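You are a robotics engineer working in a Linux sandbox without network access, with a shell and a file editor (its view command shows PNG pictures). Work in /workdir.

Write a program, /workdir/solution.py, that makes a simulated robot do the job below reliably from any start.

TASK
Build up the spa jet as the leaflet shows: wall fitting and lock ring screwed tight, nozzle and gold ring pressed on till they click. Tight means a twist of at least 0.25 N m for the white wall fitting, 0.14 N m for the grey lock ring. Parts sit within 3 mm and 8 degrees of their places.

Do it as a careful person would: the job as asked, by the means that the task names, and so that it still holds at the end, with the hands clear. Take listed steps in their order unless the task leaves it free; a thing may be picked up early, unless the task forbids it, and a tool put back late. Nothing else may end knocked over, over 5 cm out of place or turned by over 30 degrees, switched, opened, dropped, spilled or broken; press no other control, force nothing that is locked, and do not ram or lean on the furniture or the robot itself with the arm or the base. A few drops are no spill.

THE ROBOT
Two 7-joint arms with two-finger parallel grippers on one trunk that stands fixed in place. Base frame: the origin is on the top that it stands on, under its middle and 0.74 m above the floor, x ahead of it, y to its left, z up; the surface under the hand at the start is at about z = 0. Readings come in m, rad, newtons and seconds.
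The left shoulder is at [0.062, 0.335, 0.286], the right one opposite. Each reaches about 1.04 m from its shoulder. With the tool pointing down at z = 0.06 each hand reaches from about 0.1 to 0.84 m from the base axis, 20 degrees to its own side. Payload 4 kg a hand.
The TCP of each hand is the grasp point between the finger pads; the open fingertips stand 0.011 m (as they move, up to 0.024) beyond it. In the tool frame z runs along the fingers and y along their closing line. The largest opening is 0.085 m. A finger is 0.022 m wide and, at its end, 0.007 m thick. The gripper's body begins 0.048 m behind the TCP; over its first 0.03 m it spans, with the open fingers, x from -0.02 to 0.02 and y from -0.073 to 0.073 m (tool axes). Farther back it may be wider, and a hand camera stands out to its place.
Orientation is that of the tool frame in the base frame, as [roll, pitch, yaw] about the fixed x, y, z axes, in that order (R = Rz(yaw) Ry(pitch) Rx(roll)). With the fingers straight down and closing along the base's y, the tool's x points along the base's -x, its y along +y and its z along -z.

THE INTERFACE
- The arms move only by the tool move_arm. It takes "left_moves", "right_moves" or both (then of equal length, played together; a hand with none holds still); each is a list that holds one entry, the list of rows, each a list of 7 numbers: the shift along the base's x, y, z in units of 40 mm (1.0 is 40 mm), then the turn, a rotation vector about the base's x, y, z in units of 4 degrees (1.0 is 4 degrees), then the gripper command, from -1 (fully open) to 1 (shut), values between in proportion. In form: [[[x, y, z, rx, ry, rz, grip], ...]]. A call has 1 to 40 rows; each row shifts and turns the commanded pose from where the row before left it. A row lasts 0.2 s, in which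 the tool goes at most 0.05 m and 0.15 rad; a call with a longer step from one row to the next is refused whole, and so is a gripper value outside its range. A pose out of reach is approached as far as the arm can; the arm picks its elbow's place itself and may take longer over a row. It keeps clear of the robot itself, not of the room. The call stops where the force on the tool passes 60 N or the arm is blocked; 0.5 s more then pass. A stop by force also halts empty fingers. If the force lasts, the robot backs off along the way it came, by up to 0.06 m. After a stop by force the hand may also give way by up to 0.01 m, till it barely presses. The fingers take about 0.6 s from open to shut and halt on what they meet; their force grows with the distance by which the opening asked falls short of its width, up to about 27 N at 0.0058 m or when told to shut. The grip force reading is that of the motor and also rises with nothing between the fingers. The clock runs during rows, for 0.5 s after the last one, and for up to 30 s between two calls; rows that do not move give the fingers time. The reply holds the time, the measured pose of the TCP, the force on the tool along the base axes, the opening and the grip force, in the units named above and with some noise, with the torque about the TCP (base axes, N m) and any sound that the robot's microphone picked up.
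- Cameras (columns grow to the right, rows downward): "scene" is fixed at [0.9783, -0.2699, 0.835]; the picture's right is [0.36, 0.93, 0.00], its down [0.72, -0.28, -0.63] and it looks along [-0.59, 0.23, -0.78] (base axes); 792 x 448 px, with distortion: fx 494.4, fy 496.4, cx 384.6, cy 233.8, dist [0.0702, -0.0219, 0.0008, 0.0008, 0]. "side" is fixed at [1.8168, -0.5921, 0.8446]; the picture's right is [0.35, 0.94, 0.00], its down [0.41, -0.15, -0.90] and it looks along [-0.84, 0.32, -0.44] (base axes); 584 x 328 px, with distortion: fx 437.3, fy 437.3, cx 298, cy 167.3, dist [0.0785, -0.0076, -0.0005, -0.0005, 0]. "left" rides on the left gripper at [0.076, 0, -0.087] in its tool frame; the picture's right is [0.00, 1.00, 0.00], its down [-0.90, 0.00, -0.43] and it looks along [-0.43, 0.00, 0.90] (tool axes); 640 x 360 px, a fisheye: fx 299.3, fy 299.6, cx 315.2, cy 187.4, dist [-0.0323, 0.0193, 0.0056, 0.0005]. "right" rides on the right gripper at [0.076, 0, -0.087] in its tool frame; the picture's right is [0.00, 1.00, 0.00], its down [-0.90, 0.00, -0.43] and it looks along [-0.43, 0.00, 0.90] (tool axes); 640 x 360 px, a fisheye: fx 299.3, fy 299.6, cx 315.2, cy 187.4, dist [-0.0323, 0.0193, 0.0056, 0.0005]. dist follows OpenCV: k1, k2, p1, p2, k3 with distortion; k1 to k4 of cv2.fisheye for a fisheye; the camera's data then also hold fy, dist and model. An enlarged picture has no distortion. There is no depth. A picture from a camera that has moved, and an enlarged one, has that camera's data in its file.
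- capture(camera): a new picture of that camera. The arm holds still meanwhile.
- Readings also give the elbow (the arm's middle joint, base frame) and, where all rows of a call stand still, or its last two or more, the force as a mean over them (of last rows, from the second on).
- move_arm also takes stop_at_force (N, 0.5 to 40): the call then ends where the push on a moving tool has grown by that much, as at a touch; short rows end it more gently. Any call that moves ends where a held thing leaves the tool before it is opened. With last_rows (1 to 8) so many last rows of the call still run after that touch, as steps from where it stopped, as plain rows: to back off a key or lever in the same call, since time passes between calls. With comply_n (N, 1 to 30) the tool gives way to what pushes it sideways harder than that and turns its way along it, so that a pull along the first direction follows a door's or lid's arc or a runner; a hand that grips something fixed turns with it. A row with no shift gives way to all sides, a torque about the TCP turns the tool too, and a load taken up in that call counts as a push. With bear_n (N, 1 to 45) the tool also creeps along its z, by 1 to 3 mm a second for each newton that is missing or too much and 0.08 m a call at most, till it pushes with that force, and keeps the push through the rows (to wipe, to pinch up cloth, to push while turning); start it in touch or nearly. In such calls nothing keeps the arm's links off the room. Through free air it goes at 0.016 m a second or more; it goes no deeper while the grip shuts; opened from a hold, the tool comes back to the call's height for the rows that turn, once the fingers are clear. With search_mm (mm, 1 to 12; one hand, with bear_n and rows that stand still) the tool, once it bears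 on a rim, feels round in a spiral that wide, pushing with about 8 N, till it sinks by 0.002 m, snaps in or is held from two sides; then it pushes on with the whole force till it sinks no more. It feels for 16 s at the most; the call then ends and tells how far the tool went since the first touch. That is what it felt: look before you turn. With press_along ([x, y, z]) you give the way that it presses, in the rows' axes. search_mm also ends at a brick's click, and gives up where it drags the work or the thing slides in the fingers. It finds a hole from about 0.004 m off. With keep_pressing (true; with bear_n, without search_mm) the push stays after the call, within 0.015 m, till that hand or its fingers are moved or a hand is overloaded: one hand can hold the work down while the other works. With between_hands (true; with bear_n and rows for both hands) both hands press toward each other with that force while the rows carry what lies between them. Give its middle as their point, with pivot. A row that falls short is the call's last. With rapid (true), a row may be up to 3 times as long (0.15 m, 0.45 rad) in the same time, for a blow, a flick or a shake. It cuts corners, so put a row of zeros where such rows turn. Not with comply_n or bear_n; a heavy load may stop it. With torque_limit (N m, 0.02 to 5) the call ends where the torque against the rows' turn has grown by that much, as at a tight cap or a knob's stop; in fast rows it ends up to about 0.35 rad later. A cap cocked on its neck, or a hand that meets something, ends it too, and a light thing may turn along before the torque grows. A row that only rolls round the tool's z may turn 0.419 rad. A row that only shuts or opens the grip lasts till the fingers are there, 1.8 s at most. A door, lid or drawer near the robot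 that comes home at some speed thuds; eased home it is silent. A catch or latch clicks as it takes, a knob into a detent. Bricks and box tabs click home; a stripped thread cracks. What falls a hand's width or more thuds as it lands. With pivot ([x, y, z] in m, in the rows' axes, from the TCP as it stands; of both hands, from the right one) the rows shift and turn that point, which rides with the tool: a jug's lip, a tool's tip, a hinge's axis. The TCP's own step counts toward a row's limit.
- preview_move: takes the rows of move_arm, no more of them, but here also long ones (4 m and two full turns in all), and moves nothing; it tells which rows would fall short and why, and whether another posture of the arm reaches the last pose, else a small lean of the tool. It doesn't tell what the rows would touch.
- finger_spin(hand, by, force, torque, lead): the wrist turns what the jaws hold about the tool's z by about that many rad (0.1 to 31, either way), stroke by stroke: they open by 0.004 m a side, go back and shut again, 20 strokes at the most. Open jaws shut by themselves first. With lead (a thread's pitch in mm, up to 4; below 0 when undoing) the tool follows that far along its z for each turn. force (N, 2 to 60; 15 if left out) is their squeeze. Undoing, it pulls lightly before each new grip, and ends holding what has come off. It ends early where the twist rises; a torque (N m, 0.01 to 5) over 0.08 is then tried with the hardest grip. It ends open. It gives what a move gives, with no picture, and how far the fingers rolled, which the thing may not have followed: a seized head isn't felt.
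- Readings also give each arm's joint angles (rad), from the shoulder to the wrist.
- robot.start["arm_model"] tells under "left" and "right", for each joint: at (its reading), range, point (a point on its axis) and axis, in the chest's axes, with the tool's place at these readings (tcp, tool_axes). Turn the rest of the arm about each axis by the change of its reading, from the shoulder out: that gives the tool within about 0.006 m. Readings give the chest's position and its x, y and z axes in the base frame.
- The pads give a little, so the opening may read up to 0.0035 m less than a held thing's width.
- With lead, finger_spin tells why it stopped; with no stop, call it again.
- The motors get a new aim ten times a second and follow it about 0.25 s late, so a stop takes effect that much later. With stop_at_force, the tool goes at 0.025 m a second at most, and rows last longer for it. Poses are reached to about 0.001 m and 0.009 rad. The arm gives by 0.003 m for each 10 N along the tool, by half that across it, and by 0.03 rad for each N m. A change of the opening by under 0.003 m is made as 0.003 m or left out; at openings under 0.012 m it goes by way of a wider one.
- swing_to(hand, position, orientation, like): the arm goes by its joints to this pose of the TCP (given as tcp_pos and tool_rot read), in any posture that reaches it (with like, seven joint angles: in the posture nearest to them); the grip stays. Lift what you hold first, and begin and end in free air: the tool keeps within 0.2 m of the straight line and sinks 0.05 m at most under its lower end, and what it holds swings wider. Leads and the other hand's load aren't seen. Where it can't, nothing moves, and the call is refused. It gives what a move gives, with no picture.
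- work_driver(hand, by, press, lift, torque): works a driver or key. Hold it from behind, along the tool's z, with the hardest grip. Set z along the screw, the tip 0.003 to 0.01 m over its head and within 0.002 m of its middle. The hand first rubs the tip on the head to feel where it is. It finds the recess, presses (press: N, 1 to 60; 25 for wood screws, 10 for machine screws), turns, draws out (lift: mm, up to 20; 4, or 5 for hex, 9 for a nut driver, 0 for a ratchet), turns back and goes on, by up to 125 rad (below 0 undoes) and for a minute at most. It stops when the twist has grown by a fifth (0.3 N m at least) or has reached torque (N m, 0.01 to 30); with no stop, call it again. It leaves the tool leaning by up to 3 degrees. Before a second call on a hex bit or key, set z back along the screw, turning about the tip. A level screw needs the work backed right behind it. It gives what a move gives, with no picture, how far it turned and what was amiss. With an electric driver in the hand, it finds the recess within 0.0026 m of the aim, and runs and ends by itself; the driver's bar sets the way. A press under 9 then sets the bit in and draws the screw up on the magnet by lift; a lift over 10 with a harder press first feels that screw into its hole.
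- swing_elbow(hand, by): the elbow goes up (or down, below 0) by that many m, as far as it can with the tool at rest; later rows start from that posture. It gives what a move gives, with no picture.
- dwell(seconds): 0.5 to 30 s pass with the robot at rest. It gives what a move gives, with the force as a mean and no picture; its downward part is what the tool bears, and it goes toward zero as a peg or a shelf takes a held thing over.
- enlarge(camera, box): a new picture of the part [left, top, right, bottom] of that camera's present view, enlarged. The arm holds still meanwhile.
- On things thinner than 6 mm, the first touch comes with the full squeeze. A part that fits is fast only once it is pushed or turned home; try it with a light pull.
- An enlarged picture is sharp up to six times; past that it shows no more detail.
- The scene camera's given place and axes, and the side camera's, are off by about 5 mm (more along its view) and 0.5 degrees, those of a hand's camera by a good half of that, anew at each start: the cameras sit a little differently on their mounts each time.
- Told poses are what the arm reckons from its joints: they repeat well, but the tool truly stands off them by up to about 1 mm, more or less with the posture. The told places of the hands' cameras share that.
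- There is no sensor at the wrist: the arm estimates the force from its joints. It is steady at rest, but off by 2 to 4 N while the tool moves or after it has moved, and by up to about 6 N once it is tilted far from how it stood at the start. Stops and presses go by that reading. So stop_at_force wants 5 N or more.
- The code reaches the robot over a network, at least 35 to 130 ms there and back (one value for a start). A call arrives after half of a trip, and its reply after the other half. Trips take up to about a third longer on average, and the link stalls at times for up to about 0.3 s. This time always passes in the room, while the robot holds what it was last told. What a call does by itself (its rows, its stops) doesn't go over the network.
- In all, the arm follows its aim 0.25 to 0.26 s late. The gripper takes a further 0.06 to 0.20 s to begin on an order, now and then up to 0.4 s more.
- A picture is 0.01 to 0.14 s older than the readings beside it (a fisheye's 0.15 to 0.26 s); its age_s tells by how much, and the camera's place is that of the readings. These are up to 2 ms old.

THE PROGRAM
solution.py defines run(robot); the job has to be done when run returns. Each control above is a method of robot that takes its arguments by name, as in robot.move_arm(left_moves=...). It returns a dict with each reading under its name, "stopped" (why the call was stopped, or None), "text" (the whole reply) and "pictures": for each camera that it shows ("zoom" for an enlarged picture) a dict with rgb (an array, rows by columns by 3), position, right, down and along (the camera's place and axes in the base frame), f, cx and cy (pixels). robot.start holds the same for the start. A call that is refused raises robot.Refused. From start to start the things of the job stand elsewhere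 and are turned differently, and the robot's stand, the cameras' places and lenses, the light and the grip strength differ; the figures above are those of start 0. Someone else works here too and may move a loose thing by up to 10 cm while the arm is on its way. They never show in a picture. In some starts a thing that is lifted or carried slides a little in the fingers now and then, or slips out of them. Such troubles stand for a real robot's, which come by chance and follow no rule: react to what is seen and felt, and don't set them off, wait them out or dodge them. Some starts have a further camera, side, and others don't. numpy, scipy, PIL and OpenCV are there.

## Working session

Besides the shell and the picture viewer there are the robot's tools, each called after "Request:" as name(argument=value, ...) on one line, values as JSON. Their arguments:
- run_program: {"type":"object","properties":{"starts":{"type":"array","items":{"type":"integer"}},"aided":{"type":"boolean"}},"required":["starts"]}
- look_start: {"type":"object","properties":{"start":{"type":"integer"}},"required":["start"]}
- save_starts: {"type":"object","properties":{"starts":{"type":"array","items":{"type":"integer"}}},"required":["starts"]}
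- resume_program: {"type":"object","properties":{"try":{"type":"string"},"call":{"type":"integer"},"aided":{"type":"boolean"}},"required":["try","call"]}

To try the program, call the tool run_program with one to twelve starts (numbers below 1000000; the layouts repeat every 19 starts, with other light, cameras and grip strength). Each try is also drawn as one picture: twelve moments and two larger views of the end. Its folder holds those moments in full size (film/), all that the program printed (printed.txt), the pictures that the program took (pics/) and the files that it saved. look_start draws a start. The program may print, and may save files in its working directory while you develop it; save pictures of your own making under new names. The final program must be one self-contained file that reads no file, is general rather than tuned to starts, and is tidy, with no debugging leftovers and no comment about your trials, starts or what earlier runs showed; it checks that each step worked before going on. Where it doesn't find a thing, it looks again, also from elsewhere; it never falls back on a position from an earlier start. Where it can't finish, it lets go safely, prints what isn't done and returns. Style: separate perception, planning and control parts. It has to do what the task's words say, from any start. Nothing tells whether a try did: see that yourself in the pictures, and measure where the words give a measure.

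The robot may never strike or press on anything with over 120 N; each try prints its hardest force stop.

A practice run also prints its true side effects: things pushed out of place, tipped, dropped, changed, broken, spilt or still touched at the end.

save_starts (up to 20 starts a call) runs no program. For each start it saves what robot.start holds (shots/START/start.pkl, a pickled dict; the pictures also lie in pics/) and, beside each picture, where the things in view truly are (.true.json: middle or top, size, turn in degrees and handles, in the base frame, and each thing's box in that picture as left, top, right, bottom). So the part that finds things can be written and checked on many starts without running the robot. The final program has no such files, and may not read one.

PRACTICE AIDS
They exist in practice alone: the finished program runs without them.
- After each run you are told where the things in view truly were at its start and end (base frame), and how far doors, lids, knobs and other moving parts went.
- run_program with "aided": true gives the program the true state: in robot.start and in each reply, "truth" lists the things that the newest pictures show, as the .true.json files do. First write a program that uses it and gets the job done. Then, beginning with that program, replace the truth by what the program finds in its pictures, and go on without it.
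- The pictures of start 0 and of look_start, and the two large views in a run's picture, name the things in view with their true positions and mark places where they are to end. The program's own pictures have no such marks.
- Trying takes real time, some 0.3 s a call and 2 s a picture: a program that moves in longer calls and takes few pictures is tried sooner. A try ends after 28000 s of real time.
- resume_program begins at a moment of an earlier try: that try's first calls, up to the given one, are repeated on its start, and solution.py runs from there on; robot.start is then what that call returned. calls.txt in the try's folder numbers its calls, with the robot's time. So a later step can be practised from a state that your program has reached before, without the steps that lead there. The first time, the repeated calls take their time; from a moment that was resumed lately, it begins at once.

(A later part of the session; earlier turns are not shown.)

```bash
cd /workdir && ls && ls dev && wc -l src/* && cat build.sh && cat dev/e12.py
```

```text
__pycache__
build.sh
dev
mont.py
pics
runs
sh.py
shots
solution.py
src
start0
v
aid.py
base.py
big.py
cal0.npy
data.py
e1.py
e10.py
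e11.py
e12.py
e13.py
e2.py
e3.py
e4.py
e5.py
e6.py
e7.py
e8.py
e9.py
ed.py
fake.py
geo.py
hook.py
kin0.py
l0.py
lib0.py
meas.py
meas2.py
meas3.py
opt.py
ov.py
rep.sh
replay.py
res.py
show.py
sim.py
t_eye.py
t_eye2.py
t_eye3.py
t_eye4.py
t_mask.py
t_new.py
t_shove.py
t_survey.py
tumble.py
verdict.py
vw.py
    97 src/a_base.py
   242 src/b_models.py
   554 src/c_perception.py
   463 src/d_planning.py
   269 src/e_control.py
   551 src/f_job.py
  2176 total
#!/bin/bash
cd /workdir; cat src/[a-z]_*.py "$@" > solution.py; python3 -m py_compile solution.py


# experiment: let each part go once at a random moment of a carry, to exercise the recovery
_rng=[None]; _done=set()
_follow0=Bench.follow; _send0=Arm.send
def _follow(self,arm,route):
    if _rng[0] is None: _rng[0]=np.random.default_rng(int(abs(self.scene.body[0])*1e7) if self.scene.body is not None else 0) if arm.held is not None else None
    arm._drop=arm.held is not None and arm.held.name not in _done and _rng[0].random()<0.75
    try: return _follow0(self,arm,route)
    finally: arm._drop=False
def _send(self,rows,**o):
    if getattr(self,'_drop',False) and len(rows)>5:
        self._drop=False; _done.add(self.held.name); k=int(_rng[0].integers(1,len(rows)-2)); rows=[list(r) for r in rows[:k+3]]
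        for r in rows[k:]: r[6]=float(np.clip(1-2*(self.opening+0.012)/FULL_OPENING,-1,1))
        _send0(self,rows,**o); _log('#### DROP',self.held.name,_mm(self.position),'body',_mm(self.body_axis[:2]))
        r=_send0(self,self.still_rows(1)); _send0(self,self.still_rows(1)); self.check_hold(); raise Trouble('kept')
    return _send0(self,rows,**o)
Bench.follow=_follow; Arm.send=_send
```

```bash
cd /workdir && cat src/f_job.py
```

```text
# ======================================================================================
# The job
# ======================================================================================

GOOD_FIT, FAIR_FIT, POOR_FIT = 0.68, 0.6, 0.5


class Finder:
    """Finds the things on the table and measures where the loose parts lie."""

    def __init__(self, bench):
        self.bench, self.scene = bench, bench.scene
        self.surveys, self.leads, self.body_pictures = 0, {}, []

    def read_start_pictures(self):
        pictures = self.bench.robot.start["pictures"]
        views = [self.bench.view(pictures[arm.hand], arm) for arm in self.bench.arms] + [self.bench.view(pictures["scene"])]
        self.find_surroundings(views)

    def find_surroundings(self, views):
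        scene = self.scene
        scene.table = find_table(views)
        if scene.table is None:
            raise Trouble("the table is not to be seen")
        leaflet = find_leaflet(views, scene.table)
        if leaflet is not None:
            scene.leaflet, scene.wall = leaflet, wall_behind(leaflet, scene.table)

    def overview(self):
        """Pictures of the whole table from both hands; each time from other places."""
        views, variant = [], self.surveys % 3
        self.surveys += 1
        for arm in sorted(self.bench.arms, key=lambda arm: arm.parked):
            side = 1 if arm.hand == "left" else -1
            for ahead, lean in ((0.24, -20), (0.48, 5)):
                offsets = lattice([0, 0.04, -0.04], [0, -0.06, -0.14], [0, 0.3, -0.3])
                goals = [[pose_at([ahead + x + 0.07 * variant, side * (0.14 + y - 0.1 * (variant == 1)), 0.48],
                                  side * (yaw + 0.4 * variant), lean * DEG, CAMERA_IN_TOOL)] for x, y, yaw in offsets]
                try:
                    self.bench.go([arm], goals, FULL_OPENING, penalties=np.abs(offsets) @ [6, 5, 1])
                    views.append(self.bench.capture(arm))
                except OutOfReach:
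                    pass
        return views + [self.bench.capture()] if variant or len(views) < 4 else views

    def survey(self):
        """Finds the fixtures and all the parts."""
        scene, views = self.scene, self.overview()
        self.find_surroundings(views)
        if scene.leaflet is not None:
            hide_leaflet(views, scene.leaflet)
        starts = in_the_open(scene, 0.008)
        scene.body, scene.block = find_body(views, starts), find_block(views, starts)
        if scene.body is None:
            raise Trouble("the jet body is not to be seen")
        self.note_parts(views, PARTS)

    def note_parts(self, views, names):
        for name in names:
            self.scene.things.pop(name, None)
        for name in sorted(names, key=("seat", "nozzle", "gold", "gasket", "fitting", "lock", "eyeball").index):
            self.leads[name] = sight(views, self.scene, name, on_table(self.scene.table, 0.004))
            if self.leads[name]:
                note_sighting(views, self.scene, name, self.leads[name].pop(0))

    def calibrate(self, arm):
        """Learns the hand camera's mount, and where this arm has the body's axis, from all round the flange."""
        side, sightings = (1 if arm.hand == "left" else -1), []
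        for yaw, distance in ((20, 0.075), (110, 0.04), (200, 0.075), (280, 0.04)):
            flange = np.array([*self.scene.body[:2], FLANGE_HEIGHT])
            goals = [[pose_at(flange, side * (yaw + offset) * DEG, 0, [0, 0, distance])] for offset in (0, -20, 20, -40, 40)]
            try:
                self.bench.go([arm], goals, FULL_OPENING, penalties=np.array([0, 0.5, 0.5, 1, 1]))
            except OutOfReach:
                continue
            picture = arm.enlarged(flange, 0.046)
            guesses = [Thing("body", flange + (offset * MM - FLANGE_HEIGHT) * UP) for offset in range(-12, 13, 2)]
            gauge = Gauge(View(picture), arm.jaws)
            body, quality = gauge.measure(gauge.search(guesses, 0.018, 8), lambda _: freedoms(shifts=(5, 5, 5)))
            if quality > 0.65:
                sightings.append((picture, body.at(FLANGE_HEIGHT)))
                self.body_pictures.append((arm, arm.pose, self.bench.picture(arm.hand)))
        if len(sightings) < 2:
            raise Trouble(f"the {arm.hand} hand can't measure the jet body")
        arm.mount, axis = fit_mount(sightings)
        arm.body_axis, self.scene.body[:2] = np.append(axis, 0.0), axis

    def get_bearings(self):
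        """Surveys the table and calibrates the hands. An arm that fails at this twice is left out of the work."""
        self.survey()
        for arm in 2 * sorted(self.bench.arms, key=lambda arm: arm.parked):
            if arm.body_axis is None:
                with contextlib.suppress(Trouble):
                    self.calibrate(arm)
        if not self.bench.calibrated:
            raise Trouble("the jet body is not where it seemed to be")

    def hover(self, place, distance, earlier_yaws):
        """Takes a hand over a place. It looks from a new side, and not across the body."""
        leans, yaws = lattice(LEANS, YAWS[::2]).T
        goals = [[pose_at([*place[:2], max(place[2], 0.025)], yaw, lean, [0, 0, distance])] for lean, yaw in zip(leans, yaws)]
        cameras = np.array([goal[0][:3] + tool_axes(*goal[0][3:]) @ CAMERA_IN_TOOL for goal in goals])
        sight_lines = np.linspace([[*place[:2], 0.015]] * len(goals), cameras, 12)
        blocked = self.scene.room_to_body(np.insert(sight_lines, 3, 0.015, axis=2)).min(0)
        penalties = 4 * np.abs(leans) + 100 * np.maximum(-blocked, 0) + sum(np.cos(yaws - yaw) for yaw in earlier_yaws)
        return self.bench.go(self.bench.calibrated, goals, FULL_OPENING, penalties=penalties)[0]

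    def measure(self, arm, view, name, place):
        """Measures a part at a place that the hand is over, and checks its colour in the view. Gives the part or None."""
        point, radius = np.array([*place[:2], max(place[2], 0.015)]), SHAPES[name].radius
        gauge = arm.gauge(point, radius + 0.03)
        levels = self.scene.levels_near(place, radius + 0.02)
        fits = [gauge.measure(gauge.search(resting_guesses(name, place, level), 0.014), resting_freedoms) for level in levels]
        thing, quality = max(fits, key=lambda fit: fit[1])
        if quality < 0.8:
            other = gauge.measure(gauge.search(askew_guesses(name, point, gauge.view.eye), 0.018, 10), askew_freedoms)
            if other[1] > quality + 0.12 and self.scene.props_up(other[0]) and has_its_colour(view, other[0]):
                thing, quality = other
        return thing if quality > GOOD_FIT else None

    def inspect(self, name, place):
        """Looks closely at a place, and follows the part if it shows nearby. Gives the part or None."""
        distance, yaws = 0.075, []
        for _ in range(5):
            arm = self.hover(place, distance, yaws)
            view = self.bench.capture(arm)
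            follow_moved_parts(view, self.scene, name)
            seen = sight([view], self.scene, name, around(place, 0.13))
            seen = [spot for spot in seen if np.linalg.norm(spot[:2] - place[:2]) < 0.02] + seen
            shift = np.linalg.norm(seen[0][:2] - place[:2]) if seen else 0.0
            if seen:
                place = seen[0]
                note_sighting([view], self.scene, name, place)
            if distance > 0.1 and not seen:
                break
            if distance > 0.1 or shift > 0.025:
                distance = 0.075
                continue
            thing = self.measure(arm, view, name, place)
            if thing is not None or len(yaws) == 2:
                return thing
            distance, yaws = 0.075 if seen else 0.18, yaws + [arm.pose[3]]
        return None

    def search_table(self, name):
        """Inspects the places where a part was last seen. Gives the part or None."""
        known = [self.scene.things[name].middle] if name in self.scene.things else []
        for place in known + self.leads.pop(name, []):
            with contextlib.suppress(OutOfReach):
                thing = self.inspect(name, place)
                if thing is not None:
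                    return thing
        return None

    def search_round_body(self, name):
        """Looks for a part among the pipes, where colours tell little, by what has changed. Gives the part or None."""
        pairs = []
        for arm, pose, picture in self.body_pictures[::-1]:
            with contextlib.suppress(OutOfReach):
                self.bench.go([arm], [[pose]], FULL_OPENING)
                pairs.append((self.bench.view(picture, arm), self.bench.capture(arm)))
        for place in find_newcomers(pairs, self.scene, name) if pairs else []:
            yaws = []
            with contextlib.suppress(OutOfReach):
                while len(yaws) < 3:
                    arm = self.hover(place, 0.075, yaws)
                    thing = self.measure(arm, self.bench.capture(arm), name, place)
                    if thing is not None:
                        return thing
                    yaws.append(arm.pose[3])
        return None

    def locate(self, name):
        """Measures where a loose part lies. If it isn't where it was, the table is searched again."""
        fitted = [thing.name for thing in self.scene.stack]
        for search in range(4):
            if search:
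                self.note_parts(self.overview(), [part for part in PARTS if part not in fitted])
            thing = self.search_table(name) or (self.search_round_body(name) if search % 2 else None)
            if thing is not None:
                self.scene.things[name] = thing
                return thing
        raise Lost(f"the {name} is not to be found")


class Handler:
    """Picks up the parts, first bringing them upright and within easy reach if need be."""

    def __init__(self, bench, finder):
        self.bench, self.finder, self.scene = bench, finder, bench.scene
        self.failed_at = []

    def fetch(self, name):
        """Gives an arm that holds the part upright, from straight above. One that resists twice is shoved first."""
        for _ in range(6):
            thing = self.finder.locate(name)
            if sum(np.linalg.norm(place - thing.middle) < 0.004 for place in self.failed_at) >= 2:
                self.failed_at.clear()
                self.shove(thing)
                continue
            try:
                arm, grasp = self.pick(thing)
            except Trouble:
                self.failed_at.append(thing.middle)
                raise
            if grasp.next_tilt is None:
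                return arm
            self.set_down(arm, grasp.next_tilt)
        raise Trouble(f"the {name} won't stand upright within reach")

    def shove(self, thing):
        """Slides a part into the open with the closed fingertips."""
        strokes, penalties = shoves(self.scene, thing)
        arm, (above, begin, end), _ = self.bench.go(self.bench.calibrated, strokes, 0.0, ignore=[thing.name], penalties=penalties)
        if not arm.move(begin, speed=0.025, settle=0, stop_at_force=6):
            arm.move(end, speed=0.02, settle=0, stop_at_force=10)
        self.scene.things[thing.name] = thing.shifted(0.85 * (arm.position - begin[:3]) * [1, 1, 0])
        arm.move(shifted(arm.pose, (above[2] - arm.position[2]) * UP), speed=0.06)

    def reach_for(self, thing):
        """Takes a hand over a part, for the most useful grasp in reach. Gives the arm, its pose and the grasp."""
        ignore = [thing.name] + [name for name, (_, box) in self.scene.supports.items() if thing.bottom > box[2] - 0.003]
        for grasps in useful_grasps(thing), fetching_grasps(thing), endwise_grasps(thing):
            if grasps:
                with contextlib.suppress(OutOfReach):
                    arm, poses, choice = self.bench.go(
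                        self.bench.calibrated, [approach(grasp, thing) for grasp in grasps], grasps[0].opening,
                        ignore=ignore, penalties=np.array([grasp.penalty for grasp in grasps]))
                    return arm, poses[0], grasps[choice]
        raise OutOfReach(f"the fingers can't get at the {thing.name}")

    def confirm(self, arm, thing):
        """Measures a part again just before it is gripped."""
        gauge = arm.gauge(thing.middle, thing.spread + 0.012)
        guesses = [guess for guess in [thing, *gauge.search([thing], 0.005)] if np.linalg.norm(guess.foot - thing.foot) < 0.005]
        seen, quality = gauge.measure(guesses, resting_freedoms)
        if quality < FAIR_FIT:
            raise Trouble(f"the {thing.name} has been moved")
        return seen

    def pick(self, thing):
        """Lifts a part. Gives the arm and the grasp."""
        arm, above, grasp = self.reach_for(thing)
        seen = self.confirm(arm, thing)
        try:
            self.grip(arm, seen, shifted(grasp.pose, (seen.middle - thing.middle) * [1, 1, 0]), grasp.width)
        except Trouble:
            arm.release(grasp.opening)
            arm.move(above, speed=0.06)
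            raise
        del self.scene.things[thing.name]
        arm.move(shifted(arm.pose, 0.012 * UP), shifted(above, 0.004 * UP), speed=0.06)
        return arm, grasp

    def grip(self, arm, thing, pose, width):
        """Comes down round a part, closes the jaws and measures how it sits in them."""
        name = thing.name
        if arm.move(shifted(pose, 0.003 * UP), speed=0.025, settle=0, stop_at_force=8):
            raise Trouble(f"the fingers met something beside the {name}")
        if name == "gasket":
            arm.move_exactly(shifted(pose, 0.003 * UP), 0.6 * MM)
            if arm.feel_down(0.004):
                arm.move(shifted(arm.pose, 0.3 * MM * UP))
        else:
            arm.move_exactly(pose, 0.5 * MM)
        thing = self.confirm(arm, thing)
        arm.set_opening(0.0)
        arm.send(arm.still_rows(1))
        if abs(arm.opening - width) > (0.006 if name == "nozzle" else 0.004):
            raise Trouble(f"the jaws did not close on the {name} as expected")
        thing = between_pads(thing, arm.jaws)
        gauge = arm.gauge(thing.middle, thing.spread + 0.012)
        guesses = [between_pads(guess, arm.jaws) for guess in [thing, *gauge.search([thing], 0.002)]]
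        seen, quality = gauge.measure(guesses, lambda _: held_freedoms(name, arm.axes, 1.5, 0.3, 2))
        if quality < POOR_FIT:
            raise Trouble(f"the {name} does not sit well in the fingers")
        arm.held, arm.held_quality = arm.in_tool(seen), quality

    def measure_held(self, arm, gauge):
        """Measures again how a part sits in the fingers, as it may have slid or tipped in them."""
        thing, axes = arm.in_base(arm.held), arm.axes
        seen, quality = gauge.choose([thing], held_freedoms(thing.name, axes, 0.7, 0.3, 2))
        pads = arm.position + 0.8 * fingertip_reach(arm.opening) * axes[:, 2]
        changes = lattice([0, -6, 6, -14, 14, -24, 24], [0, 2, 4, 6, 9, 12])
        guesses = [thing.turned(tip * DEG * axes[:, 1], pads).shifted(-drop * MM * UP) for tip, drop in changes]
        if quality < 0.9 * arm.held_quality:
            seen, quality = gauge.choose(guesses, held_freedoms(thing.name, axes, 0.7, 1.2, 4), np.abs(changes) @ [0.002, 0.01])
        if quality < 0.75 * arm.held_quality:
            guesses = [between_pads(guess, arm.jaws) for guess in gauge.search(guesses, 0.006, 6)]
            other = gauge.measure(guesses, lambda _: held_freedoms(thing.name, axes, 3, 2, 5))
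            seen, quality = other if other[1] > quality + 0.05 else (seen, quality)
        if quality < POOR_FIT:
            return None
        arm.held, arm.held_quality = arm.in_tool(seen), quality
        return seen

    def set_down(self, arm, tilt):
        """Sets the held part down on a free spot, with the given tilt."""
        choices, penalties = set_down_choices(self.bench.planner, arm.held, tilt)
        goals = [[shifted(set_down_pose(arm.held, *choice, tilt), height * UP) for height in (0.03, 0.005)] for choice in choices]
        choice = choices[self.bench.go([arm], goals, penalties=penalties)[2]]
        thing = arm.in_base(arm.held)
        if self.measure_held(arm, arm.gauge(thing.middle, thing.spread + 0.015)):
            arm.move(shifted(set_down_pose(arm.held, *choice, tilt), 0.01 * UP), speed=0.06)
        self.let_go_below(arm)

    def let_go_below(self, arm):
        """Lowers the held part till it touches or the hand can go no lower, opens the jaws and draws back."""
        body_room = room_above_table(np.array([ball for ball in hand_balls(arm.opening) if ball[3] > 0.01]), arm.pose[None])
        arm.feel_down(min(arm.in_base(arm.held).bottom + 0.009, body_room[0] + 0.003))
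        thing = self.scene.things[arm.held.name] = arm.in_base(arm.held)
        arm.release(max(opening_for(thing.name), arm.opening + 0.01))
        clear = backed_off(arm.pose, 0.012)
        arm.move(clear, shifted(clear, (thing.top - thing.bottom + 0.005) * UP), speed=0.08)

    def free_hand(self, arm):
        """Puts down what a hand still holds after a failed step, and notes where a part has slipped out."""
        if arm.held is not None:
            with contextlib.suppress(Trouble):
                arm.move(arm.pose, settle=3)
                self.set_down(arm, arm.in_base(arm.held).resting_tilt)
        if arm.held is not None:
            with contextlib.suppress(Trouble):
                self.let_go_below(arm)
        if arm.dropped is not None:
            thing, arm.dropped = arm.dropped, None
            if np.linalg.norm(thing.middle[:2] - self.scene.body[:2]) > 0.07:
                self.scene.things[thing.name] = resting(thing.name, thing.middle)


# For each part: the height of its foot when it is home, the height below which it has gone in,
# and the part on the body that shows best past it while it is held over the body.
SEATS = {"nozzle": (0.055, 0.0635, "body"), "gasket": (0.084, 0.0895, "body"), "fitting": (0.0737, 0.0855, "body"),
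         "seat": (0.095, 0.104, "fitting"), "eyeball": (0.101, 0.1045, "seat"), "lock": (0.0972, 0.1072, "seat"),
         "gold": (0.1151, 0.123, "lock")}
TWISTS = {"fitting": 0.34, "lock": 0.2}
THREAD_PITCH = 3.0
# The parts that snap in, and the opening at which the fingertips stand on their tops.
SNAP_FITS = {"nozzle": 0.0, "gold": 0.036}
CENTRING_HEIGHTS = {"nozzle": 0.088, "gasket": 0.082, "eyeball": 0.1355}
TRIES = 12


class Builder:
    """Puts the parts on the body one after the other, and checks each."""

    def __init__(self, robot):
        self.bench = Bench(robot)
        self.scene, self.finder = self.bench.scene, Finder(self.bench)
        self.handler = Handler(self.bench, self.finder)

    def stack_at(self, axis):
        return [thing.shifted(axis) for thing in self.scene.stack]

    def align(self, arm):
        """Measures the held part and the body in one picture, so that the arm's own errors cancel."""
        thing, stack = arm.in_base(arm.held), self.stack_at(arm.body_axis)
        gauge = arm.gauge((thing.middle + arm.body_axis + 0.09 * UP) / 2, 0.05)
        thing = self.handler.measure_held(arm, gauge)
        if thing is None or abs(upright_lean(arm.held)) > 15 * DEG:
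            raise Trouble(f"the {arm.held.name} has slid too far in the fingers")
        mark = stack.pop([part.name for part in stack].index(SEATS[thing.name][2]))
        gauge.others = stack + [thing]
        shifts = np.vstack([np.zeros(3), lattice([-1, 1], [-1, 1], [-1.5, 1.5])])
        seen, quality = gauge.choose([mark.shifted(shift * MM) for shift in shifts], freedoms(shifts=(0.7, 0.7, 0.7)),
                                     0.03 * shifts.any(axis=1))
        if quality > FAIR_FIT:
            arm.body_axis = arm.body_axis + seen.foot - mark.foot

    def insert(self, arm):
        """Brings the held part onto the body till it has gone in and touches. Gives the part as it then stands."""
        name, top = arm.held.name, self.scene.stack_top
        home, entered, _ = SEATS[name]

        def foot_at(height, yaw):
            return pose_at(arm.body_axis + height * UP, yaw, upright_lean(arm.held), arm.held.foot)

        def foot_height():
            return arm.in_base(arm.held).foot[2] - arm.body_axis[2]

        self.bench.go([arm], [[foot_at(top + gap, yaw) for gap in (0.018, 0.011)] for yaw in YAWS])
        yaw = arm.pose[3]
        for _ in range(3):
            self.align(arm)
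            arm.move_exactly(foot_at(top + 0.004, yaw), 0.5 * MM)
            if top > entered + 0.01 and not arm.move(foot_at(entered + 0.006, yaw), speed=0.025, settle=0, stop_at_force=6):
                arm.move_exactly(foot_at(entered + 0.005, yaw))
            arm.feel_down(foot_height() - home + 0.002, 8 if name in SNAP_FITS else 6)
            if foot_height() < entered:
                return Thing(name, arm.body_axis + max(foot_height(), home) * UP)
            arm.move(foot_at(top + 0.018, yaw), speed=0.06, settle=2)
        raise Trouble(f"the {name} won't go in")

    def centre(self, arm, thing):
        """Closes the jaws on a part that sits askew on the body: the way that it is off, then across. They stay closed."""
        name, clear = thing.name, max(self.scene.stack_top, thing.top) + 0.012
        off = thing.at(HOLDS[name][2]) - arm.body_axis
        thing = Thing(name, np.append(arm.body_axis[:2], thing.foot[2]))
        width = 2 * thing.shape.radius if name == "gasket" else HOLDS[name][0]
        tips = arm.body_axis + CENTRING_HEIGHTS[name] * UP if name in CENTRING_HEIGHTS else thing.at(HOLDS[name][2])
        opening, closing_line = min(FULL_OPENING, width + 0.024), math.atan2(off[1], off[0])
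        for _ in range(2):
            arm.release(opening)
            arm.rise_to(clear)
            self.bench.go([arm], [[tips_at(arm.body_axis + clear * UP, yaw, opening)] for yaw in YAWS],
                          penalties=6 * np.abs(np.cos(YAWS - closing_line)))
            pose = tips_at(tips, arm.pose[3], width)
            if not arm.move(pose, speed=0.025, stop_at_force=6):
                arm.move_exactly(pose)
                arm.ease_jaws(opening, width)
                if name != "gasket":
                    arm.set_opening(0.0)
            closing_line = arm.pose[3]
        return thing

    def let_go(self, arm, thing):
        """Opens the jaws round a part on the body and rises clear of it."""
        arm.release(max(arm.opening, HOLDS[thing.name][0]) + (0.004 if thing.name == "nozzle" else 0.012))
        arm.rise_to(max(self.scene.stack_top, thing.top) + 0.012)

    def has_clicked(self):
        return any(sound in arm.sounds for arm in self.bench.arms for sound in ("snap", "click"))

    def push(self, arm, forces):
        for force in forces:
            if not self.has_clicked():
                arm.push_down(force)

    def press(self, arm, thing):
        """Presses a part home till it clicks: with the fingertips on its top, but the slim nozzle first in the jaws."""
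        if thing.name == "nozzle":
            self.push(arm, (24, 32))
        if not self.has_clicked():
            self.let_go(arm, thing)
            opening = SNAP_FITS[thing.name]
            arm.set_opening(opening)
            arm.move_exactly(tips_at(thing.at(thing.shape.height + 0.003), arm.pose[3], opening), 0.5 * MM)
            self.push(arm, (32, 40))
            arm.rise_to(thing.top + 0.003)
        if not self.has_clicked():
            raise Trouble(f"the {thing.name} has not clicked")

    def screw(self, arm, thing, back_first):
        """Turns a part on its thread till it is tight. One that may have bound is first turned back."""
        name, (width, _, tip_height) = thing.name, HOLDS[thing.name]
        arm.release(width + 0.012)
        arm.move_exactly(tips_at(thing.at(tip_height), arm.pose[3], width))
        home = arm.position[2] + arm.body_axis[2] + SEATS[name][0] - thing.foot[2]
        if back_first:
            arm.call("finger_spin", hand=arm.hand, by=-8.0, force=30, lead=-THREAD_PITCH)
        for _ in range(5):
            by = np.clip((arm.position[2] - home + 0.004) / (THREAD_PITCH * MM) * 2 * math.pi, 1, 30)
            reply = arm.call("finger_spin", hand=arm.hand, by=float(by), force=15, torque=TWISTS[name], lead=THREAD_PITCH)
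            if "rose to the torque" in (reply["stopped"] or ""):
                return
        raise Trouble(f"the {name} has not come tight")

    def look_on_body(self, name, arms):
        """Measures a part that is on the body. Gives the arm that looked, and the part or None."""
        home, top = SEATS[name][0], self.scene.stack_top
        crown = np.array([*self.scene.body[:2], max(top, home + SHAPES[name].height)])
        arm = self.bench.go(arms, [[pose_at(crown, yaw, 0, [0, 0, 0.055])] for yaw in YAWS], FULL_OPENING)[0]
        thing = Thing(name, arm.body_axis + home * UP)
        gauge = arm.gauge(thing.middle, 0.045, [part for part in self.stack_at(arm.body_axis) if part.name != name])
        rises = np.arange(0, 13, 2)
        guesses = [thing.shifted(rise * MM * UP) for rise in rises]
        seen, quality = gauge.choose(guesses, freedoms(shifts=(0.4, 0.4, 1.5), turns=(2, 2, 0)), 0.005 * rises)
        if quality < 0.8:
            tips = [angle * DEG * heading(direction) for angle in (8, 18) for direction in YAWS[::3]]
            guesses += [guess.turned(tip, guess.middle) for guess in guesses[::2] for tip in tips]
            other = gauge.measure(gauge.search(guesses, 0.008, 8), lambda _: freedoms(shifts=(2, 2, 2), turns=(5, 5, 0)))
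            seen, quality = other if other[1] > max(quality + 0.1, 0.78) else (seen, quality)
        return arm, seen if quality > GOOD_FIT and seen.middle[2] > thing.middle[2] - 0.004 else None

    def is_home(self, arm, thing):
        miss = thing.middle - Thing(thing.name, arm.body_axis + SEATS[thing.name][0] * UP).middle
        return math.hypot(*miss[:2]) < 0.0025 and miss[2] < 0.0028 and thing.tilt < min(6 * DEG, 0.0015 / thing.shape.radius)

    def add(self, name):
        """One try at a part. It goes on from the body if an earlier try has left the part there."""
        arm, left_there = (None, None) if name in self.scene.things else self.look_on_body(name, self.bench.calibrated)
        arm = arm if left_there else self.handler.fetch(name)
        thing = self.centre(arm, left_there) if left_there else self.insert(arm)
        try:
            if name in SNAP_FITS:
                self.press(arm, thing)
            if name in TWISTS:
                self.screw(arm, thing, back_first=left_there and not self.is_home(arm, left_there))
        finally:
            self.let_go(arm, thing)
        if name not in SNAP_FITS:
            arm, thing = self.look_on_body(name, [arm])
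            if thing is None or not self.is_home(arm, thing):
                raise Trouble(f"the {name} does not sit in its place")
        self.scene.stack.append(Thing(name, SEATS[name][0] * UP))

    def persist(self, step, *arguments):
        """Tries a step till it works, each time with empty hands and with arms that have their range."""
        trouble = None
        for _ in range(TRIES):
            try:
                for arm in self.bench.arms:
                    if winding(arm.posture) > 0 or isinstance(trouble, OutOfReach):
                        with contextlib.suppress(OutOfReach):
                            self.bench.park(arm)
                return step(*arguments)
            except Lost:
                raise
            except Trouble as setback:
                trouble = setback
                print(f"Setback: {trouble}")
                for arm in self.bench.arms:
                    self.handler.free_hand(arm)
        raise trouble

    def straighten_eyeball(self):
        """The eyeball swivels in its seat, so the later parts may have tipped it."""
        arm, eyeball = self.look_on_body("eyeball", self.bench.calibrated)
        if eyeball is not None and eyeball.tilt > 5.5 * DEG:
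            self.let_go(arm, self.centre(arm, eyeball))
            raise Trouble("the eyeball stood askew")

    def build(self):
        self.finder.read_start_pictures()
        self.persist(self.finder.get_bearings)
        for name in PARTS:
            for arm in self.bench.arms:
                arm.sounds = ""
            self.persist(self.add, name)
        self.persist(self.straighten_eyeball)

    def finish(self):
        """Takes the hands clear and tells how far the job is done."""
        for arm in self.bench.arms:
            try:
                self.bench.park(arm)
            except Trouble as trouble:
                print(trouble)
        missing = PARTS[len(self.scene.stack) - 1:]
        print("Not done: " + ", ".join(missing) if missing else "The spa jet is built up.")


def run(robot):
    builder = Builder(robot)
    try:
        builder.build()
    except Trouble as trouble:
        print(f"Giving up: {trouble}")
    builder.finish()
```

```bash
cd /workdir && cat src/a_base.py src/b_models.py
```

```text
"""Builds up the spa jet: nozzle, gasket, wall fitting, ball seat, eyeball, lock ring, gold ring.

The file has five parts: the models of things and tool, perception, planning, control, and the job.
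Lengths are in metres and angles in radians, in the robot's base frame unless a name says otherwise.
A tool pose is (x, y, z, yaw, lean): the jaws' closing line is always level, yaw is the heading of
the hand's camera, and lean tips the fingers from straight down toward that heading.
"""
import contextlib
import copy
import math
from dataclasses import dataclass, field, replace

import cv2
import numpy as np
from scipy.optimize import least_squares
from scipy.spatial.transform import Rotation

MM = 0.001
DEG = math.pi / 180
UP = np.array([0.0, 0.0, 1.0])
HANDS = ("left", "right")

FULL_OPENING = 0.085
PAD_HALF_WIDTH = 0.011
ARM_GIVE = 0.0007  # along the tool, for each newton
CAMERA_IN_TOOL = np.array([0.076, 0.0, -0.087])
CAMERA_AXES = np.array([[0.0, -0.902, -0.431], [1.0, 0.0, 0.0], [0.0, -0.431, 0.902]])


class Trouble(Exception):
    """A step did not work out."""


class OutOfReach(Trouble):
    """There is no safe route for a move."""


class Lost(Trouble):
    """A thing can't be found, so that trying again is of no use."""


def unit(vector):
    return np.asarray(vector, float) / np.linalg.norm(vector)


def heading(angle):
    return np.array([math.cos(angle), math.sin(angle), 0.0])


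def wrap(angle):
    return (angle + math.pi) % (2 * math.pi) - math.pi


def turn(rotation_vector):
    return Rotation.from_rotvec(rotation_vector).as_matrix()


def ring(radius, height, count):
    angles = (np.arange(count) + 0.5) * 2 * math.pi / count
    return np.column_stack([radius * np.cos(angles), radius * np.sin(angles), np.full(count, height)])


def lattice(*values):
    """All combinations of the values, one to a row."""
    return np.stack(np.meshgrid(*values, indexing="ij"), -1).reshape(-1, len(values))


def tool_axes(yaw, lean):
    """The tool's x, y and z as the columns of a matrix (or of many, for arrays of angles)."""
    cy, sy, cl, sl = np.broadcast_arrays(np.cos(yaw), np.sin(yaw), np.cos(lean), np.sin(lean))
    x = np.stack([-cy * cl, -sy * cl, -sl], -1)
    y = np.stack([-sy, cy, 0 * cy], -1)
    z = np.stack([cy * sl, sy * sl, -cl], -1)
    return np.stack([x, y, z], -1)


def pose_at(point, yaw, lean, in_tool=(0, 0, 0)):
    """The tool pose that puts a point of the tool frame at a point of the base frame."""
    return np.array([*(np.asarray(point) - tool_axes(yaw, lean) @ in_tool), yaw, lean])


def shifted(pose, shift):
    return np.array([*(pose[:3] + shift), *pose[3:]])


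def backed_off(pose, distance):
    return shifted(pose, -distance * tool_axes(*pose[3:])[:, 2])


def fingertip_reach(opening):
    """How far the fingertips stand beyond the TCP: they swing forward as the jaws close."""
    return math.sqrt(0.057 ** 2 - (opening / 2 - 0.0052) ** 2) - 0.0326


def tips_at(point, yaw, opening):
    """The pose, pointing straight down, with a point midway between the fingertips."""
    return pose_at(point, yaw, 0, [0, 0, fingertip_reach(opening)])


# ======================================================================================
# Models of the things
# ======================================================================================

TABLE, RED, BLUE, GOLD, WOOD, WHITE, GREY, BLACK, HIDDEN = range(9)


class Shape:
    """A turned part. Its outline is (radius, height) in mm, from the foot up the outside and down the inside."""
    CELL = 0.2 * MM
    SPACING = 1.5 * MM

    def __init__(self, outline, colours=(), tilts=(0,), plain_below=-1):
        self.outline = np.array(outline, float) * MM
        self.radius, self.height = self.outline.max(0)
        self.colours, self.tilts = colours, np.array(tilts) * DEG
        solid = np.zeros((int(self.height / self.CELL) + 5, int(self.radius / self.CELL) + 5), np.uint8)
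        cv2.fillPoly(solid, [np.round(self.outline / self.CELL).astype(np.int32) + [0, 2]], 1)
        self.solid = cv2.erode(solid, np.ones((3, 3), np.uint8)).astype(bool)
        sides = np.roll(self.outline, -1, 0) - self.outline
        lengths, slopes = np.linalg.norm(sides, axis=1), np.arctan2(sides[:, 1], sides[:, 0])
        faces = np.array([[*(corner + share * side), *side[::-1] * [1, -1] / length]
                          for corner, side, length in zip(self.outline, sides, lengths)
                          for share in np.arange(0.5, max(1, length / self.SPACING)) * min(1, self.SPACING / length)])
        self.faces = faces[(np.abs(faces[:, 2]) > 0.05) & (faces[:, 1] > plain_below * MM)]
        sharp = (np.abs(wrap(slopes - np.roll(slopes, 1))) > 20 * DEG) & (self.outline[:, 1] > plain_below * MM)
        self.creases = np.vstack([ring(radius, height, math.ceil(2 * math.pi * radius / self.SPACING))
                                  for radius, height in self.outline[sharp]])

    def contains(self, points):
        rows = np.clip((points[..., 2] / self.CELL + 2.5).astype(int), 0, len(self.solid) - 1)
        columns = np.minimum((np.hypot(points[..., 0], points[..., 1]) / self.CELL + 0.5).astype(int),
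                             self.solid.shape[1] - 1)
        return self.solid[rows, columns]

    def edges(self, eye):
        """Points on the creases and on the silhouette as seen from an eye, and the edges' directions there."""
        radius, height, outward, upward = self.faces.T
        cosine = (radius - upward * (eye[2] - height) / outward) / max(math.hypot(*eye[:2]), 1e-6)
        grazing = np.abs(cosine) < 1
        angles = math.atan2(eye[1], eye[0]) + np.outer([1, -1], np.arccos(cosine[grazing])).ravel()
        faces = np.tile(self.faces[grazing], (2, 1))
        radial = np.column_stack([np.cos(angles), np.sin(angles), 0 * angles])
        points, normals = (radial * faces[:, [index]] + UP * faces[:, [index + 1]] for index in (0, 2))
        directions = np.vstack([np.cross(UP, self.creases), np.cross(normals, eye - points)])
        return np.vstack([self.creases, points]), directions

    def mirror_edges(self, eye, up):
        """Points where a shiny part stops mirroring the table that it lies on, and the edges' directions there."""
        radial = ring(1.0, 0.0, 180)
        points, normals = (radial * self.faces[:, index, None, None] + UP * self.faces[:, index + 1, None, None]
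                           for index in (0, 2))
        rays = (eye - points) / np.linalg.norm(eye - points, axis=2, keepdims=True)
        facing = (normals * rays).sum(2)
        skyward = 2 * facing * (normals @ up) - rays @ up > -0.03
        edge = (skyward != np.roll(skyward, 1, 1)) & (facing > 0)
        points, normals, rays, facing = points[edge], normals[edge], rays[edge], facing[edge]
        directions = np.cross(normals, (normals @ up)[:, None] * rays + facing[:, None] * up)
        directions[np.abs(normals[:, 2]) < 0.01] = UP
        return points, directions

    def foot_level(self, tilt):
        """How high the middle of the foot is over what the part rests on."""
        return (self.outline[:, 0] * math.sin(tilt) - self.outline[:, 1] * math.cos(tilt)).max()


BALL = [(12.5 * math.sin(angle), 16.8 - 12.5 * math.cos(angle)) for angle in np.linspace(34, 146, 13) * DEG]
SHAPES = {
    "body": Shape([(6.1, 55), (22, 55), (22, 79), (29, 79), (29, 84), (22.2, 84), (22.2, 86), (21.2, 87), (19.7, 87),
                   (18.8, 86.2), (18.8, 66), (7.6, 66), (6.1, 64.4)], plain_below=60),
    "nozzle": Shape([(3, 0), (4.7, 0), (5.8, 1), (5.8, 11.2), (8.2, 11.2), (8.2, 17.2), (6, 17.2), (6, 33.2), (5.2, 34),
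                     (3, 34)], (BLUE,), (90, 0, 180)),
    "gasket": Shape([(23.4, 0), (29, 0), (29, 5), (23.4, 5), (22.6, 4.1), (22.6, 0.9)], (BLACK, GREY)),
    "fitting": Shape([(14.4, 0), (17.4, 0), (18.6, 1.1), (18.6, 14.8), (28.2, 14.8), (28.2, 20.8), (20.6, 20.8),
                      (20.6, 33.7), (19.6, 34.8), (17.2, 34.8), (16.4, 33.8), (16.4, 20.8), (9.4, 20.8), (9.4, 14.6),
                      (14.4, 14.6)], (WHITE,), (0, 180, 55, 121)),
    "seat": Shape([(7.7, 0), (15.3, 0), (16.05, 0.9), (16.05, 18), (12.8, 18), (7.7, 13)], (RED,), (0, 180, 90)),
    "eyeball": Shape([(4.4, 0), (5.9, 0), (6.9, 1), *BALL, (6.9, 41), (5.9, 42), (4.4, 42)],
                     (WHITE, GREY, BLACK, WOOD, GOLD), (0, 103, 180, 68)),
    "lock": Shape([(22.2, 0), (24.8, 0), (25, 29.2), (11, 29.2), (21, 15.6), (21.2, 0.6)], (GREY,), (0, 180, 90)),
    "gold": Shape([(25.5, 0), (28.9, 0), (28.75, 11.9), (27.6, 15.1), (15, 18.2), (12.6, 16.9), (12.6, 11.6), (25.5, 11.6)],
                  (GOLD,), (0, 180, 90)),
}
FLANGE_HEIGHT = 0.084
# Boxes as half length, half width and height. The air pipe runs beside the water pipe, on the body's left.
BOARD, BLOCK, REST = (0.085, 0.05, 0.012), (0.07, 0.03, 0.015), (0.04, 0.018, 0.008)
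WATER_PIPE, AIR_PIPE = (0.071, 0.018, 0.05), (0.051, 0.011, 0.06)
AIR_PIPE_OFFSET = 0.027
PARTS = ("nozzle", "gasket", "fitting", "seat", "eyeball", "lock", "gold")


@dataclass
class Thing:
    """Where a part is: the middle of its foot, the direction from its foot to its top, and how sure that is."""
    name: str
    foot: np.ndarray
    axis: np.ndarray = field(default_factory=UP.copy)
    doubt: float = 0.0

    @property
    def shape(self):
        return SHAPES[self.name]

    @property
    def middle(self):
        return self.at(self.shape.height / 2)

    @property
    def tilt(self):
        return math.acos(np.clip(self.axis[2], -1, 1))

    @property
    def top(self):
        return self.foot[2] + self.shape.foot_level(math.pi - self.tilt)

    @property
    def bottom(self):
        return self.foot[2] - self.shape.foot_level(self.tilt)

    @property
    def direction(self):
        """The heading that its top is tilted toward."""
        return math.atan2(self.axis[1], self.axis[0])

    @property
    def resting_tilt(self):
        """The nearest of the tilts that it can rest with."""
        return self.shape.tilts[np.abs(self.shape.tilts - self.tilt).argmin()]

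    @property
    def spread(self):
        """The radius about its middle that it may take up on the table."""
        return math.hypot(self.shape.radius, math.sin(self.tilt) * self.shape.height / 2) + self.doubt

    @property
    def balls(self):
        """Points round it, as small balls."""
        outline = cv2.convexHull(np.float32(self.shape.outline))[:, 0]
        points = np.vstack([ring(radius, height, 8) for radius, height in outline[:: len(outline) // 5 + 1]])
        return np.column_stack([self.foot + points @ self.axes.T, np.full(len(points), 0.0005)])

    @property
    def axes(self):
        across = unit(np.cross(self.axis, np.eye(3)[np.abs(self.axis).argmin()]))
        return np.column_stack([across, np.cross(self.axis, across), self.axis])

    def at(self, height):
        return self.foot + height * self.axis

    def moved(self, rotation, shift):
        return Thing(self.name, rotation @ self.foot + shift, rotation @ self.axis, self.doubt)

    def shifted(self, shift):
        return self.moved(np.eye(3), shift)

    def turned(self, rotation_vector, pivot):
        rotation = turn(rotation_vector)
        return self.moved(rotation, pivot - rotation @ pivot)


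def resting(name, middle, tilt=0.0, direction=0.0, level=0.0):
    """A part that rests with its middle over a point, its top tilted toward a direction."""
    shape, axis = SHAPES[name], math.sin(tilt) * heading(direction) + math.cos(tilt) * UP
    return Thing(name, np.array([*(middle[:2] - axis[:2] * shape.height / 2), level + shape.foot_level(tilt)]), axis)


def gap_to_box(balls, place, half_length, half_width, height):
    x, y, yaw = place
    dx, dy = balls[..., 0] - x, balls[..., 1] - y
    sides = np.stack([np.abs(dx * math.cos(yaw) + dy * math.sin(yaw)) - half_length,
                      np.abs(dy * math.cos(yaw) - dx * math.sin(yaw)) - half_width, balls[..., 2] - height])
    return np.linalg.norm(np.maximum(sides, 0), axis=0) + np.minimum(sides.max(0), 0) - balls[..., 3]


def gap_to_cylinder(balls, centre, radius, height):
    sides = np.stack([np.hypot(balls[..., 0] - centre[0], balls[..., 1] - centre[1]) - radius, balls[..., 2] - height])
    return np.linalg.norm(np.maximum(sides, 0), axis=0) + np.minimum(sides.max(0), 0) - balls[..., 3]


class Scene:
    """What is known of the table. Places are (x, y, yaw); the yaws of leaflet and wall point to their backs."""

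    def __init__(self):
        self.table = self.body = self.block = self.rest = self.leaflet = self.wall = None
        self.things = {}
        self.stack = [Thing("body", np.zeros(3))]

    @property
    def stack_top(self):
        return max(thing.top for thing in self.stack)

    @property
    def supports(self):
        """The flat things that a part may lie on, by name, each as its place and its box."""
        flats = {"board": (self.body, BOARD), "block": (self.block, BLOCK), "rest": (self.rest, REST)}
        return {name: flat for name, flat in flats.items() if flat[0] is not None}

    @property
    def pipes(self):
        return [(self.body, WATER_PIPE), (self.body + AIR_PIPE_OFFSET * heading(self.body[2] + math.pi / 2), AIR_PIPE)]

    def levels_near(self, point, reach):
        """The heights of the supports within reach of a point, and the table's."""
        ball = np.array([*point[:2], 0, reach])
        return [box[2] for place, box in self.supports.values() if gap_to_box(ball, place, *box) < 0] + [0.0]

    def room_to_walls(self, balls):
        room = np.full(balls.shape[:-1], 1.0)
        if self.wall is not None:
            room = (self.wall[:2] - balls[..., :2]) @ heading(self.wall[2])[:2] - balls[..., 3] - 0.015
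        if self.leaflet is not None:
            offset = balls[..., :2] - self.leaflet[:2]
            back, along = offset @ heading(self.leaflet[2])[:2], offset @ heading(self.leaflet[2] + math.pi / 2)[:2]
            z = balls[..., 2]
            section = np.maximum.reduce([0.495 * z - 0.869 * (back + 0.096), back - 0.096, z - 0.265])
            sides = np.stack([section, np.abs(along) - 0.21])
            wedge = np.linalg.norm(np.maximum(sides, 0), axis=0) + np.minimum(sides.max(0), 0)
            room = np.minimum(room, wedge - 1.2 * balls[..., 3] - 0.007)
        return room

    def room_to_body(self, balls):
        return np.minimum.reduce([gap_to_box(balls, place, *box) - 0.003 for place, box in self.pipes]
                                 + [gap_to_cylinder(balls, self.body, 0.029, self.stack_top) - 0.005])

    def props_up(self, thing):
        """Whether a part could stay as it is: only one that leans on something can be askew or off the table."""
        room = self.room(thing.balls, [thing.name]).min()
        lies = thing.bottom < 0.003 and abs(thing.tilt - thing.resting_tilt) < 12 * DEG
        return thing.bottom > -0.003 and room > -0.016 and (lies or room < 0.003)

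    def room(self, balls, ignore=()):
        """Room that each ball has to spare beside the safety margins; below 0 it is too close."""
        gaps = [self.room_to_walls(balls)]
        gaps += [gap_to_box(balls, place, *box) - 0.003 for name, (place, box) in self.supports.items() if name not in ignore]
        if self.body is not None:
            gaps.append(self.room_to_body(balls))
        for name, thing in self.things.items():
            if name not in ignore:
                gaps.append(gap_to_cylinder(balls, thing.middle, thing.spread, thing.top) - 0.004)
        return np.minimum.reduce(gaps)
```

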